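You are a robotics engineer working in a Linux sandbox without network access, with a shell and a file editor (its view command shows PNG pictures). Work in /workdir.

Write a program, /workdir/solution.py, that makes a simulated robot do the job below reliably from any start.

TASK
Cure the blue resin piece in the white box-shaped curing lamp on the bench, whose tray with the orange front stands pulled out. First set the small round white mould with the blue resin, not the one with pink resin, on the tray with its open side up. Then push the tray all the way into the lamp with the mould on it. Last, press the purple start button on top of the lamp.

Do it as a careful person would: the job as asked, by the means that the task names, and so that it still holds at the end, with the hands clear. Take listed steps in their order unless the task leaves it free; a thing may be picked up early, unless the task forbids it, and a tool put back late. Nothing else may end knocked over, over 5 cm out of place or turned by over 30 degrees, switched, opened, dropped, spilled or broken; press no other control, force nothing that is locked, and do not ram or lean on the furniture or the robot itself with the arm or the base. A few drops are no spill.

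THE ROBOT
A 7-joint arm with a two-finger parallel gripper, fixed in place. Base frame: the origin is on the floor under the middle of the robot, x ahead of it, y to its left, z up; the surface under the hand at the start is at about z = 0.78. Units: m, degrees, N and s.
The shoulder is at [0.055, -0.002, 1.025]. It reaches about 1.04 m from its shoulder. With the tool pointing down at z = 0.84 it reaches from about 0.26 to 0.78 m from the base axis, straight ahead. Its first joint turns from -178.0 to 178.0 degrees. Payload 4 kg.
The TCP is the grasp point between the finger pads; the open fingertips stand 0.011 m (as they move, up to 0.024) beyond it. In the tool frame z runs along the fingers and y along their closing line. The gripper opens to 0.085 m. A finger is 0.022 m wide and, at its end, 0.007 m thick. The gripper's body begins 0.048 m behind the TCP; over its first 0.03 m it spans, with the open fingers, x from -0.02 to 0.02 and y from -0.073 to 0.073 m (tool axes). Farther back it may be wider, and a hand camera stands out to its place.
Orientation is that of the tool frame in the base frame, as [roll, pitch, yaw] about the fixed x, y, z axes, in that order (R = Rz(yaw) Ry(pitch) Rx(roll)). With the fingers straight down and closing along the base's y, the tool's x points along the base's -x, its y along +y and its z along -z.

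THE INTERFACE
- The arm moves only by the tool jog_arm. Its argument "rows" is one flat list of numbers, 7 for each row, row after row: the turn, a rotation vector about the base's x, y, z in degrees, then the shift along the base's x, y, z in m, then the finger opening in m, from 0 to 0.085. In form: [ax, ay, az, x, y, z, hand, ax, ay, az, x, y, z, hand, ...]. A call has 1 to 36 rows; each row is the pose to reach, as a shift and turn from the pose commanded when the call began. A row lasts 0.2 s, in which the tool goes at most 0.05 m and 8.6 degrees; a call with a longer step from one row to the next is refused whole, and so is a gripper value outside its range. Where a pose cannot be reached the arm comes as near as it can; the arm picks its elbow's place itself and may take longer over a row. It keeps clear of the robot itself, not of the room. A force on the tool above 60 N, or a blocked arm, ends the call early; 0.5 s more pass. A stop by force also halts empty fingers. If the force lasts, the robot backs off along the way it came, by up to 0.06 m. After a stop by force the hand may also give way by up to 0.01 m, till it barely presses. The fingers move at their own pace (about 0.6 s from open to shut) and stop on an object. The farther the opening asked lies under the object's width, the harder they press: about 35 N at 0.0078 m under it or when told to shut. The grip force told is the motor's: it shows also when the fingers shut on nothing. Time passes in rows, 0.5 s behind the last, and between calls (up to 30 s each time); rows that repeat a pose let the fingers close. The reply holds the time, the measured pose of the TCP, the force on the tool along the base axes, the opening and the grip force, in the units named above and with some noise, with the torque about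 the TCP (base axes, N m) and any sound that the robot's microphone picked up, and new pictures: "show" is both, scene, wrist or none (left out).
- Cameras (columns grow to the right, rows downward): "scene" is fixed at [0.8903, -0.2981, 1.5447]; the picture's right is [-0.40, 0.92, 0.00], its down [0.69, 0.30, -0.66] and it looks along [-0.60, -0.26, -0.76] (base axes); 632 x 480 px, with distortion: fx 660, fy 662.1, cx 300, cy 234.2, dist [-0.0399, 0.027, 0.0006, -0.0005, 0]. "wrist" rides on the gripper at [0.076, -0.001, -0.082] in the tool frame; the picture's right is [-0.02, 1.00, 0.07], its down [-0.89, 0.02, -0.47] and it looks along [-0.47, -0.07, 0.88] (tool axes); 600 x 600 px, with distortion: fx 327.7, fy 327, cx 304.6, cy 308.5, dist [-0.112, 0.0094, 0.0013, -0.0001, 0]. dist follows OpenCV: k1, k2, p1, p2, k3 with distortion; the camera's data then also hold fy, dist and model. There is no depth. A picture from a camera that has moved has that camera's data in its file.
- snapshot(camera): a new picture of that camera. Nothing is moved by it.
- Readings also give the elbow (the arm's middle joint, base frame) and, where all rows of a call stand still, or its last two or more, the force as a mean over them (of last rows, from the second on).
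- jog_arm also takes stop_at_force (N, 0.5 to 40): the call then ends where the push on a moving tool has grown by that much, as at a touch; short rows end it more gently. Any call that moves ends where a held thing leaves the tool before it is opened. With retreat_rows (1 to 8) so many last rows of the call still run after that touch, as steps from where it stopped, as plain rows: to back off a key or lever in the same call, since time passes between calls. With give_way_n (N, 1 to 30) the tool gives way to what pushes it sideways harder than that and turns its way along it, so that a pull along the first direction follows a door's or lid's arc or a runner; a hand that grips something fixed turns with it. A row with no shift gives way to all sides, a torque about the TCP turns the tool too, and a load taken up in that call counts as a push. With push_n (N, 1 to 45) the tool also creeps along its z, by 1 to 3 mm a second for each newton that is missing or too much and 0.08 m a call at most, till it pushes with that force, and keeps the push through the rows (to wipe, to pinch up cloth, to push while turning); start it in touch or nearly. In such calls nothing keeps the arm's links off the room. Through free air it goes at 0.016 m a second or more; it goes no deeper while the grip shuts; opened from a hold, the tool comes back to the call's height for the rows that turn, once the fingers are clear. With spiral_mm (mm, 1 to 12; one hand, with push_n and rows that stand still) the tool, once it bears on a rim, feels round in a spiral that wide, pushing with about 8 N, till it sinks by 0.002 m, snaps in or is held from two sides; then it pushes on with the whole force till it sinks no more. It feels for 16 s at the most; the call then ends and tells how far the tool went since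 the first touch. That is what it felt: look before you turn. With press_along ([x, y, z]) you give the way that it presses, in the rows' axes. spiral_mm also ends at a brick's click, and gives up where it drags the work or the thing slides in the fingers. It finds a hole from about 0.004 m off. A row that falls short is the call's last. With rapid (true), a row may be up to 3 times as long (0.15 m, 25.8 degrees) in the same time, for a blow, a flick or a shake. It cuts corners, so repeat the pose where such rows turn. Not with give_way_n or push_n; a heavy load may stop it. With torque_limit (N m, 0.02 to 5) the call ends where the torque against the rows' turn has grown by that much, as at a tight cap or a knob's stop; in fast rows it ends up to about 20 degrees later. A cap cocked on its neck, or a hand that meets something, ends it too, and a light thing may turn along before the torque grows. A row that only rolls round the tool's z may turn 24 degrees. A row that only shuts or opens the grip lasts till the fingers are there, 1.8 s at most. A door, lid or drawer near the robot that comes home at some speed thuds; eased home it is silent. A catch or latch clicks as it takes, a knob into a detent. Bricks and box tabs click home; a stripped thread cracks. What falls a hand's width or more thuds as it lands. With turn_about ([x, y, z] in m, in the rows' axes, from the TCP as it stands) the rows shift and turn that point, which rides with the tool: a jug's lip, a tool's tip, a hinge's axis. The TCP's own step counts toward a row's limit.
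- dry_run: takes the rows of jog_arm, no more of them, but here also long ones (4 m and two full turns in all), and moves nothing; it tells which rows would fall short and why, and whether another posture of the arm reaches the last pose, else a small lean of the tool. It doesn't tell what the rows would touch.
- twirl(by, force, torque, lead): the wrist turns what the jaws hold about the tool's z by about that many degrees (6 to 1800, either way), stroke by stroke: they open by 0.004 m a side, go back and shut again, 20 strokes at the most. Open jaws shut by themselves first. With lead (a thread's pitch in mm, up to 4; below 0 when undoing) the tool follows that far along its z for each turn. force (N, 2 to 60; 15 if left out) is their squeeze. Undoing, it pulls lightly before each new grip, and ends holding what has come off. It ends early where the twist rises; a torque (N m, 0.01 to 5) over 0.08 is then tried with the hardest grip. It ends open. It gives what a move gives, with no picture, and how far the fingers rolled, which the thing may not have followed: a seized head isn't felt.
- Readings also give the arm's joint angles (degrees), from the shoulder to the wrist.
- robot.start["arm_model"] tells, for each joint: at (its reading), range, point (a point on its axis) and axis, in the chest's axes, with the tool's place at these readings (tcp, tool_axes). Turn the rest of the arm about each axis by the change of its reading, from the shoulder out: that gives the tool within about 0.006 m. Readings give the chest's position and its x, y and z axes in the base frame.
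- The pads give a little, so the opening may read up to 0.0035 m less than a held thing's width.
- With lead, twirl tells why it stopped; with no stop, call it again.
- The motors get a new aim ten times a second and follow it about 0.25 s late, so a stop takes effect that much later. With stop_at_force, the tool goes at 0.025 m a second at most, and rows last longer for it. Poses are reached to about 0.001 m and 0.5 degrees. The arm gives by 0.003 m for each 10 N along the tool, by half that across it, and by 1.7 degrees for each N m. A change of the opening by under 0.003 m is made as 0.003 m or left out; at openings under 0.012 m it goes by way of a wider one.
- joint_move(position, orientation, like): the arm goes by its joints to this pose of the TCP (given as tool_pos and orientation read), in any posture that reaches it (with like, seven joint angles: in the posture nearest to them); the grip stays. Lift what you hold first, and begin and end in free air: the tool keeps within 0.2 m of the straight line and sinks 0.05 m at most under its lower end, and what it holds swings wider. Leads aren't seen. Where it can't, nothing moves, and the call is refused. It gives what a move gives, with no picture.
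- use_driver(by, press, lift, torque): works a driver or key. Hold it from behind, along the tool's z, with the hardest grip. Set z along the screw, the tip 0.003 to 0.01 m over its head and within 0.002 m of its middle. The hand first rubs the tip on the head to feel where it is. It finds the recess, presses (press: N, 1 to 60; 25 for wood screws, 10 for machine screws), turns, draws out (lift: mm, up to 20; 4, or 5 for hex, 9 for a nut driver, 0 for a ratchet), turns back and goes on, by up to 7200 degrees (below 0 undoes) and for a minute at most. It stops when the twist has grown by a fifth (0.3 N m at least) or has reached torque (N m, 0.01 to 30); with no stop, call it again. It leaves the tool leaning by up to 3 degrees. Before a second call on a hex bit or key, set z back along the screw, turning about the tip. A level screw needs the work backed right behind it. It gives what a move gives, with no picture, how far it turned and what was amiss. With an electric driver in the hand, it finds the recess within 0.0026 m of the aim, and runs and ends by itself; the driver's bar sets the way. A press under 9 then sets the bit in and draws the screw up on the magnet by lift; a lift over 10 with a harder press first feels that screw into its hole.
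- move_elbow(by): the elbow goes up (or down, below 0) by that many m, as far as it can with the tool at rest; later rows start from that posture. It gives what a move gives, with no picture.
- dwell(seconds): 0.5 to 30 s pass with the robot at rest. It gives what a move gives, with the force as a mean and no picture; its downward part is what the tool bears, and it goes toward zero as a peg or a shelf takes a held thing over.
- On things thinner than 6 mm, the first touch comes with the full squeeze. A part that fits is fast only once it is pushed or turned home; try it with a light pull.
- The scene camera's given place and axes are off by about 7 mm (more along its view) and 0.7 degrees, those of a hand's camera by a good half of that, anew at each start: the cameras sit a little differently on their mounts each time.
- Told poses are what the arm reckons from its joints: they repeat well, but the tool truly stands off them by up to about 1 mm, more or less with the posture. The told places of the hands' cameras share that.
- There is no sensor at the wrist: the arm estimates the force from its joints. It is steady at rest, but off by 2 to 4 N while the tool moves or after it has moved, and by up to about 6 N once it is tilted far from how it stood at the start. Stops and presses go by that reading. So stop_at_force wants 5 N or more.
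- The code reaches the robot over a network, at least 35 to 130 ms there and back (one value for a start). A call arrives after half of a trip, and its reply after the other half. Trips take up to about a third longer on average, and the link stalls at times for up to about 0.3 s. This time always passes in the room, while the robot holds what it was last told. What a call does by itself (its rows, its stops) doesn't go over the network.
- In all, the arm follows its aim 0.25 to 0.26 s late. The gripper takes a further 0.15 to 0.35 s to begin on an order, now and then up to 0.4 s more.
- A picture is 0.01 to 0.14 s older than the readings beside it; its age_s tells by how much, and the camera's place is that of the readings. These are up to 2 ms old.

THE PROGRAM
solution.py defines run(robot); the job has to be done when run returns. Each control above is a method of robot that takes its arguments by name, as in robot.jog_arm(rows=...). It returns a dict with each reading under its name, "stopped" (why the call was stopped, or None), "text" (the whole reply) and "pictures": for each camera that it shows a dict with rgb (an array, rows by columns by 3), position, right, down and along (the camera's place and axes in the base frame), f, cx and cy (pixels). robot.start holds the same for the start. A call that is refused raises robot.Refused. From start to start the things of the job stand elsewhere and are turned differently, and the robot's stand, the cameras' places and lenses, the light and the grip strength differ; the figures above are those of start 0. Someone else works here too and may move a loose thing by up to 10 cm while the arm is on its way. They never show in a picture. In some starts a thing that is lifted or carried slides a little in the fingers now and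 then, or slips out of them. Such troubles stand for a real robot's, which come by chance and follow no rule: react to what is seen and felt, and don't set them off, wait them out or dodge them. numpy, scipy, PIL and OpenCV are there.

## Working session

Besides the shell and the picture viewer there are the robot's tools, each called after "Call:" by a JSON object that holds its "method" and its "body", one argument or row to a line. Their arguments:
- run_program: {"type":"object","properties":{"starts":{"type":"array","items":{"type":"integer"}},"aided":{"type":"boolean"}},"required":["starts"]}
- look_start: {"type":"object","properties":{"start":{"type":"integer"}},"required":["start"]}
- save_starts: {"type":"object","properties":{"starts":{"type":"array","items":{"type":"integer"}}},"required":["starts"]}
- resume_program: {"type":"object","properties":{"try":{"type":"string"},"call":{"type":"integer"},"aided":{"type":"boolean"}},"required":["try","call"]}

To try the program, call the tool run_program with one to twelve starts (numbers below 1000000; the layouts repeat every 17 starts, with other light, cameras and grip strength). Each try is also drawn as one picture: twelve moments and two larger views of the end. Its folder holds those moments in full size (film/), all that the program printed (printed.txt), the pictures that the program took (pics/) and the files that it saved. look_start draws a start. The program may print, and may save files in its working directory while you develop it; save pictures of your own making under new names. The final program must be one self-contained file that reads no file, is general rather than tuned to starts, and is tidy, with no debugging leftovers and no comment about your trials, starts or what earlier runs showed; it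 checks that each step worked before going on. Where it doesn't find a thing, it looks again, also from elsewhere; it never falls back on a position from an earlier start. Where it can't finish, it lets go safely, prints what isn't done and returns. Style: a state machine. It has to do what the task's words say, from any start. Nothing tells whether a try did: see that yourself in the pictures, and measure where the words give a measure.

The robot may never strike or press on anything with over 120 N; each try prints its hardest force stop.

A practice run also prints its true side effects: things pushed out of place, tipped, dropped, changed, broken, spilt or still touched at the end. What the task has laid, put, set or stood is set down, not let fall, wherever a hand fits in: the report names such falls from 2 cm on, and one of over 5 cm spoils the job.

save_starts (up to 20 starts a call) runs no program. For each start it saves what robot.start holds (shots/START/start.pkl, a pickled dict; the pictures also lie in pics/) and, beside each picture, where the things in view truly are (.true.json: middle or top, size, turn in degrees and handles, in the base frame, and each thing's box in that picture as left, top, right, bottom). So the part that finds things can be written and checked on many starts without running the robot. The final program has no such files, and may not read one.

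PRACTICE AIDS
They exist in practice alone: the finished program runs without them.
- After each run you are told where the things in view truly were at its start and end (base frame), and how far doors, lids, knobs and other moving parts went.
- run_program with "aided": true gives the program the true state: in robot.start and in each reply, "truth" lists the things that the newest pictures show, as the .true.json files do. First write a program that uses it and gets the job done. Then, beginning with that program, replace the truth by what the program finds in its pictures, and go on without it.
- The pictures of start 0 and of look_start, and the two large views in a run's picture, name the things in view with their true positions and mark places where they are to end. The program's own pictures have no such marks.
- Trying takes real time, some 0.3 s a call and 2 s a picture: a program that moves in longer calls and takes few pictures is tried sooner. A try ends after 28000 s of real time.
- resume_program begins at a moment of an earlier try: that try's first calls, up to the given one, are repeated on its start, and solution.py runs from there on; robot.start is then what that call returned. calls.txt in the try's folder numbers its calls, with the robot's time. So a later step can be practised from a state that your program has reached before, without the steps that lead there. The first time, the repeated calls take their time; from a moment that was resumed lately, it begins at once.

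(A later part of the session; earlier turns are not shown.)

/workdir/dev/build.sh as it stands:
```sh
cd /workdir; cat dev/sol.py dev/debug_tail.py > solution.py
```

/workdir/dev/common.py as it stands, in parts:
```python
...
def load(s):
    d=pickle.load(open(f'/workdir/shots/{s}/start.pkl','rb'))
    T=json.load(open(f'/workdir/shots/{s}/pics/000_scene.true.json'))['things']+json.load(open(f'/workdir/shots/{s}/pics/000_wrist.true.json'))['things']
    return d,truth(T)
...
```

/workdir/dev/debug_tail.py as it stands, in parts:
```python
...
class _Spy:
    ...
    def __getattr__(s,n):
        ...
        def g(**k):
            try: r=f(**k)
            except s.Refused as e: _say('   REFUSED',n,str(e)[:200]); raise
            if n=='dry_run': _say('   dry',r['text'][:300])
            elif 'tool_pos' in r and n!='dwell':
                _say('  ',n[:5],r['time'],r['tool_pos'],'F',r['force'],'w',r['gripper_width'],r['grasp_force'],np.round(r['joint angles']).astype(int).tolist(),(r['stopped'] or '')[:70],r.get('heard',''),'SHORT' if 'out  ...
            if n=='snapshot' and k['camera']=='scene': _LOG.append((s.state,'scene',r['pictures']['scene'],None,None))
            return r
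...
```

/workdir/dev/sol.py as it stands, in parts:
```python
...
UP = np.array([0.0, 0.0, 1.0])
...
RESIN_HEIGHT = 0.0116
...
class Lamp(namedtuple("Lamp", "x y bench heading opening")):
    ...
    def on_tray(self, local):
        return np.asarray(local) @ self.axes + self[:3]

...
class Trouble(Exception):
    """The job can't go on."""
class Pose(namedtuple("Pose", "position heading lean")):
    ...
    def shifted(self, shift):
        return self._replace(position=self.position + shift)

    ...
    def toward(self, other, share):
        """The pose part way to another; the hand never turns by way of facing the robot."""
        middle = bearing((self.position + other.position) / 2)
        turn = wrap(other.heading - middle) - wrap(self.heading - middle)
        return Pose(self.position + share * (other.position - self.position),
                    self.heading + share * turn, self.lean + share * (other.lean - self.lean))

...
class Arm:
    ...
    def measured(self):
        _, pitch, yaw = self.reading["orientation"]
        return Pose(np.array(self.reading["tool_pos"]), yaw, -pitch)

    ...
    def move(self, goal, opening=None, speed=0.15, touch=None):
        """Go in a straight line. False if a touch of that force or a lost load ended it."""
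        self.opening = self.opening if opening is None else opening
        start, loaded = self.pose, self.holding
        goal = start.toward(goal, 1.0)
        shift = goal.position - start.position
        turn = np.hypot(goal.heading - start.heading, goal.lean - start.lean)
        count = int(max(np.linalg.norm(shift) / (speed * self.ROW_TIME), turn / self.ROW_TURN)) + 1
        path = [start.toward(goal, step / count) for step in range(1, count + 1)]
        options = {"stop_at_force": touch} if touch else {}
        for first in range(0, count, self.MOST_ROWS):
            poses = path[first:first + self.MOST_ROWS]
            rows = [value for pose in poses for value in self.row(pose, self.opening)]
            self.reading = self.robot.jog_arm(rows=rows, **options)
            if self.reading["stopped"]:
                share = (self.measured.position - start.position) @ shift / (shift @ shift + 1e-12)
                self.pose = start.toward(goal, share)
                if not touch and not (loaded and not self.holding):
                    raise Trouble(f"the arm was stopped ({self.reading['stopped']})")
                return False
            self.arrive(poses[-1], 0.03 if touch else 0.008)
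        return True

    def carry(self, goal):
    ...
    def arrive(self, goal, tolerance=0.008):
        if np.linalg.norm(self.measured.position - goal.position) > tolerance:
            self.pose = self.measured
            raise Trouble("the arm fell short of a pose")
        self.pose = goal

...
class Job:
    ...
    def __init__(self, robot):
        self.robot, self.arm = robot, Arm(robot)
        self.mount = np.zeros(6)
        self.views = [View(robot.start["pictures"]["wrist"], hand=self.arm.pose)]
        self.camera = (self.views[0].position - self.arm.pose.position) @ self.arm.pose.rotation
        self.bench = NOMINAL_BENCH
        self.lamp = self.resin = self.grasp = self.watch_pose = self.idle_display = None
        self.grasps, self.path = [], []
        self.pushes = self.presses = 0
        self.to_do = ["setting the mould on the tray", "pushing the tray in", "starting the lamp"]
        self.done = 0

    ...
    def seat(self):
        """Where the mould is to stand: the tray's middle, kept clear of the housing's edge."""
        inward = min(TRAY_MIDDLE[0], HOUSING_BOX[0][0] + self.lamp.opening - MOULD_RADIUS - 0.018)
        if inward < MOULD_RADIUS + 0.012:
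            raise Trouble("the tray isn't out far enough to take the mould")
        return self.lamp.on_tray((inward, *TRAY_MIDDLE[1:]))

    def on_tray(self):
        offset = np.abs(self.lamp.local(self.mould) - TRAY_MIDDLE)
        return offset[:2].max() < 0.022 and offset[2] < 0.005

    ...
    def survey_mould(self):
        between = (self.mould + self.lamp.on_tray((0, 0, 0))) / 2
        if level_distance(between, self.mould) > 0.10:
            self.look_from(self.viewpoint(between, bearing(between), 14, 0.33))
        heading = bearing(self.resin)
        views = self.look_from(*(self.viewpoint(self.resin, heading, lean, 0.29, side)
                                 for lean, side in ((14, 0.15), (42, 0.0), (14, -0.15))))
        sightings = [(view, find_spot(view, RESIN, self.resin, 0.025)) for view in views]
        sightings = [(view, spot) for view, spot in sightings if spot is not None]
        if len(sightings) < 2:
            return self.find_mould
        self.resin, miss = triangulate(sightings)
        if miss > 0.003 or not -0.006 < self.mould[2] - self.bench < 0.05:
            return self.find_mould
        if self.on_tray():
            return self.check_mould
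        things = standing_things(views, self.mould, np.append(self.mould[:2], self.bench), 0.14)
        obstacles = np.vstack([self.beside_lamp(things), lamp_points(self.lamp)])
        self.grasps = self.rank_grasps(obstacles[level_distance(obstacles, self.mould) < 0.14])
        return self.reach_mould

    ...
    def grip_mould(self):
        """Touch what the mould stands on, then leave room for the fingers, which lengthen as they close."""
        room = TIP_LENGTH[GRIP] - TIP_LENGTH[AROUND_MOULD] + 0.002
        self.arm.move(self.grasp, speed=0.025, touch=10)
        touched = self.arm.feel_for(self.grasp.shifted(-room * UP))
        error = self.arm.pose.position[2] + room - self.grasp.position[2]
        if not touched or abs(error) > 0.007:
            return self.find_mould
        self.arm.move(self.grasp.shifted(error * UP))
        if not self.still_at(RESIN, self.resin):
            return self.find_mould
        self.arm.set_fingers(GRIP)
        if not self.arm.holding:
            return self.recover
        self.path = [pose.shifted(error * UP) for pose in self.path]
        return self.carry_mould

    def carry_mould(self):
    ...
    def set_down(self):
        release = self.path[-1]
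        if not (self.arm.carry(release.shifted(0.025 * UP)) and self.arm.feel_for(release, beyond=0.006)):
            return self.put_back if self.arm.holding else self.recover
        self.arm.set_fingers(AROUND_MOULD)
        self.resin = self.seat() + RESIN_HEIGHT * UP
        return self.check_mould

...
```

View /workdir/runs/010_start100/film.png

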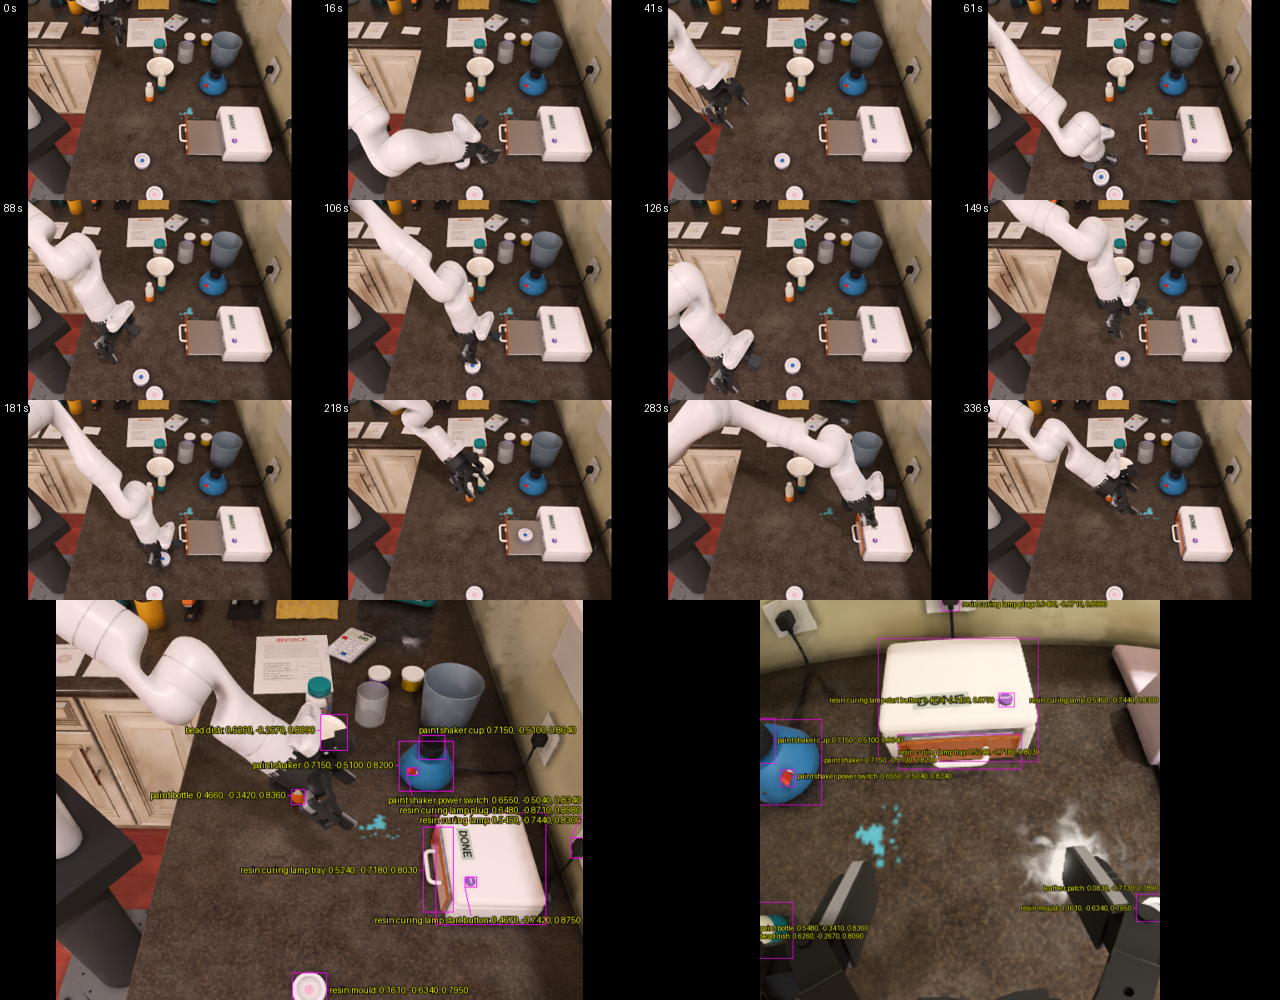

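```bash
cd /workdir && cat dev/common.py | head -40; grep -n "left the tool\|changed by" runs/010_start101/calls.txt | cut -c1-400; python - <<'EOF'
import pickle,glob,re,numpy as np,sys
sys.path.insert(0,'dev')
for d in sorted(glob.glob('runs/009_*')+glob.glob('runs/010_*')):
    L=pickle.load(open(d+'/log.pkl','rb'))
    st=[(a,c) for a,b,c,_,_ in L if b=='state']
    out=[]
    for i,(a,c) in enumerate(st):
        if a=='grip_mould':
            prev=st[i-1][1]
            out.append('err %.1f mould-bench %.1f lean %d'%(1000*(c['path'][0][0][2]-prev['path'][0][0][2]),1000*(c['resin'][2]-0.0116-c['lamp'][2]),c['grasp'][2]))
    t=open(d+'/out.txt').read()
    m=re.search(r'STATE set_down(.*?)STATE',t,re.S)
    if m:
        z=[float(x) for x in re.findall(r', (0\.\d+)\] F',m.group(1))][-1]
        c=[c for a,c in st if a=='set_down'][0]
        rel=c['path'][-1][0][2]-(0.02 if '009' in d else 0)
        out.append('setdown %.1f'%(1000*(z-rel)))
    print(d[5:],out)
EOF
```

```text
import json,pickle,numpy as np,cv2,sys
sys.path.insert(0,'/workdir'); sys.path.insert(0,'/workdir/dev')
np.set_printoptions(precision=4,suppress=True,linewidth=200)
def load(s):
    d=pickle.load(open(f'/workdir/shots/{s}/start.pkl','rb'))
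    T=json.load(open(f'/workdir/shots/{s}/pics/000_scene.true.json'))['things']+json.load(open(f'/workdir/shots/{s}/pics/000_wrist.true.json'))['things']
    return d,truth(T)
def truth(T):
    g=lambda n:[t for t in T if t['name']==n][0]
    t=dict(m=np.array(g('resin mould')['centre']),top=np.array(g('resin curing lamp tray top')['top']),h=np.array(g('resin curing lamp tray')['handles'][0]),b=np.array(g('resin curing lamp start button')['handles'][0]),now=g('resin curing lamp tray')['now'],all=T)
    t['z0']=t['m'][2]-0.008
    u=t['top']-t['h'];u[2]=0;u/=np.linalg.norm(u);t['u']=u;t['l']=np.cross([0,0,1],u); t['hd']=np.degrees(np.arctan2(u[1],u[0]))
    return t
def proj(p,P):
    R=np.array([p['right'],p['down'],p['along']]); X=(np.atleast_2d(P)-p['position'])@R.T
    K=np.array([[p['f'],0,p['cx']],[0,p['fy'],p['cy']],[0,0,1]])
    return cv2.projectPoints(X,np.zeros(3),np.zeros(3),K,np.array(p['dist'],float))[0][:,0]
def loadlog(d):
    L=pickle.load(open(f'/workdir/runs/{d}/log.pkl','rb'))
    return [(a,b,{**c,'rgb':cv2.imdecode(c['rgb'],1)} if b!='state' else c,m,h) for a,b,c,m,h in L]
009_start1 ['err -1.9 mould-bench 1.6 lean 9', 'setdown 1.9']
009_start10 ['err -2.1 mould-bench 1.2 lean 16', 'setdown 1.3']
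009_start11 ['err -1.5 mould-bench 0.9 lean 12', 'setdown 1.0']
009_start12 ['err -0.2 mould-bench 1.6 lean 12', 'setdown 1.3']
009_start13 ['err -4.0 mould-bench 3.2 lean 12', 'setdown 3.6']
009_start15 ['err -1.9 mould-bench 1.0 lean 16', 'setdown 1.5']
009_start16 ['err -5.8 mould-bench 4.5 lean 9', 'setdown 5.1']
009_start2 ['err -4.6 mould-bench 1.6 lean 12', 'setdown 1.8']
009_start21 ['err -2.4 mould-bench 2.7 lean 12', 'setdown 3.1']
009_start6 ['err -5.5 mould-bench 3.9 lean 6', 'setdown 10.7']
009_start8 ['err -3.9 mould-bench 2.9 lean 12', 'setdown 3.2']
009_start9 ['err -4.1 mould-bench 3.2 lean 12', 'setdown 4.4']
010_start100 ['err -1.3 mould-bench 0.1 lean 16', 'err -1.3 mould-bench 0.3 lean 16', 'err -1.5 mould-bench 0.2 lean 16', 'setdown 0.7']
010_start101 []
010_start102 ['err -3.9 mould-bench 2.7 lean 12', 'setdown 2.6']
010_start103 ['err -1.8 mould-bench 0.7 lean 9', 'setdown 1.3']
010_start104 ['err -1.7 mould-bench 2.8 lean 12', 'setdown -0.0']
010_start105 ['err -3.1 mould-bench 1.9 lean 16', 'setdown 2.2']
010_start106 ['err -1.4 mould-bench 2.0 lean 12', 'setdown -0.1']
010_start107 ['err -1.7 mould-bench 0.3 lean 12', 'setdown 0.8']
010_start108 ['err -2.2 mould-bench 1.3 lean 12', 'setdown 1.3']
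010_start109 ['err -3.0 mould-bench 2.5 lean 16', 'setdown 2.7']
010_start110 ['err -1.4 mould-bench 2.1 lean 12', 'setdown -0.1']
010_start111 ['err -4.2 mould-bench 2.6 lean 12', 'setdown 2.9']
```

```bash
cd /workdir && python - <<'EOF'
p='dev/sol.py'; s=open(p).read()
def rep(a,b):
    global s
    assert s.count(a)==1,(s.count(a),a)
    s=s.replace(a,b)
rep('''            if self.reading["stopped"]:
                share = (self.measured.position - start.position) @ shift / (shift @ shift + 1e-12)
                self.pose = start.toward(goal, share)
                if not touch and not (loaded and not self.holding):
                    raise Trouble(f"the arm was stopped ({self.reading['stopped']})")
                return False
            self.arrive(poses[-1], 0.03 if touch else 0.008)
        return True
''','''            stopped = self.reading["stopped"]
            if stopped:
                self.pose = self.measured
                if loaded and not self.holding:
                    return False
                # Empty fingers that spring back from a touch are told as a lost load, too.
                if "left the tool" in stopped:
                    return self.move(goal, speed=speed, touch=touch)
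                if touch:
                    return False
                raise Trouble(f"the arm was stopped ({stopped})")
            self.arrive(poses[-1], 0.03 if touch else 0.008)
        return True
''')
rep('''        self.arm.move(self.grasp.shifted(error * UP))
''','''        self.grasp = self.grasp.shifted(error * UP)
        self.path[:-3] = [pose.shifted(error * UP) for pose in self.path[:-3]]
        self.arm.move(self.grasp)
''')
rep('''        if not self.arm.holding:
            return self.recover
        self.path = [pose.shifted(error * UP) for pose in self.path]
        return self.carry_mould
''','''        self.seated = False
        return self.carry_mould if self.arm.holding else self.recover
''')
rep('''        if self.on_tray():
            return self.check_mould
        things''','''        if self.seated and self.on_tray():
            return self.check_mould
        things''')
rep('''        self.resin = self.seat() + RESIN_HEIGHT * UP
''','''        self.resin, self.seated = self.seat() + RESIN_HEIGHT * UP, True
''')
rep('''        self.pushes = self.presses = 0
''','''        self.seated = False
        self.pushes = self.presses = 0
''')
open(p,'w').write(s)
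p='dev/debug_tail.py'; s=open(p).read()
rep("(r['stopped'] or '')[:70]","(r['stopped'] or '')[:200]")
open(p,'w').write(s)
EOF
sh dev/build.sh && python -c "import solution"; sed -n '/STATE grip_mould/,/STATE check_mould/p' runs/009_start6/out.txt | cut -c1-170
```

```text
STATE grip_mould
   jog_a 65.7 [0.0254, -0.3461, 0.8112] F [-2.7, -0.4, 1.7] w 0.0753 0.1 [-100, 26, 0, 127, -12, 23, 61]   
   jog_a 68.7 [0.0254, -0.3463, 0.7979] F [-3.6, -1.6, 2.9] w 0.0753 0.2 [-100, 29, -1, 128, -12, 20, 61] stopped in row 12: the force on the tool changed by as much as w
   jog_a 69.5 [0.0254, -0.3465, 0.8055] F [-2.3, -1.5, -1.2] w 0.0753 0.0 [-100, 28, 0, 128, -12, 22, 61]   
   jog_a 72.7 [0.0254, -0.3464, 0.8058] F [-2.4, -1.4, -0.8] w 0.0507 17.8 [-100, 27, 0, 128, -12, 22, 61]   
STATE carry_mould
   jog_a 73.4 [0.0254, -0.3461, 0.8102] F [-1.7, -1.0, -1.8] w 0.0507 17.4 [-100, 27, 0, 127, -12, 23, 61]   
   jog_a 75.0 [0.0208, -0.3407, 0.8781] F [-2.4, -2.0, -3.7] w 0.0507 17.6 [-99, 17, 2, 124, -9, 36, 58]   
   jog_a 81.9 [0.4591, -0.5668, 0.8783] F [-1.8, -1.0, -1.9] w 0.0503 17.2 [-53, 57, 6, 45, -6, 72, 8]   
   jog_a 83.0 [0.4591, -0.5671, 0.8315] F [-1.0, -0.9, 1.2] w 0.0503 17.6 [-53, 60, 6, 49, -6, 66, 8]   
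STATE set_down
   jog_a 85.9 [0.4588, -0.5671, 0.8231] F [-0.3, -1.6, 1.9] w 0.0503 17.6 [-53, 60, 6, 49, -6, 65, 8] stopped in row 11: the force on the tool changed by as much as was a
   jog_a 87.4 [0.4589, -0.5672, 0.8231] F [-0.6, -1.7, 1.9] w 0.0507 17.4 [-53, 60, 6, 49, -6, 65, 8] stopped in row 5: the force on the tool changed by as much as was as
   jog_a 88.6 [0.4588, -0.5672, 0.8227] F [-0.4, -2.2, 1.2] w 0.0749 0.1 [-53, 60, 6, 49, -6, 65, 8]   
STATE check_mould
```

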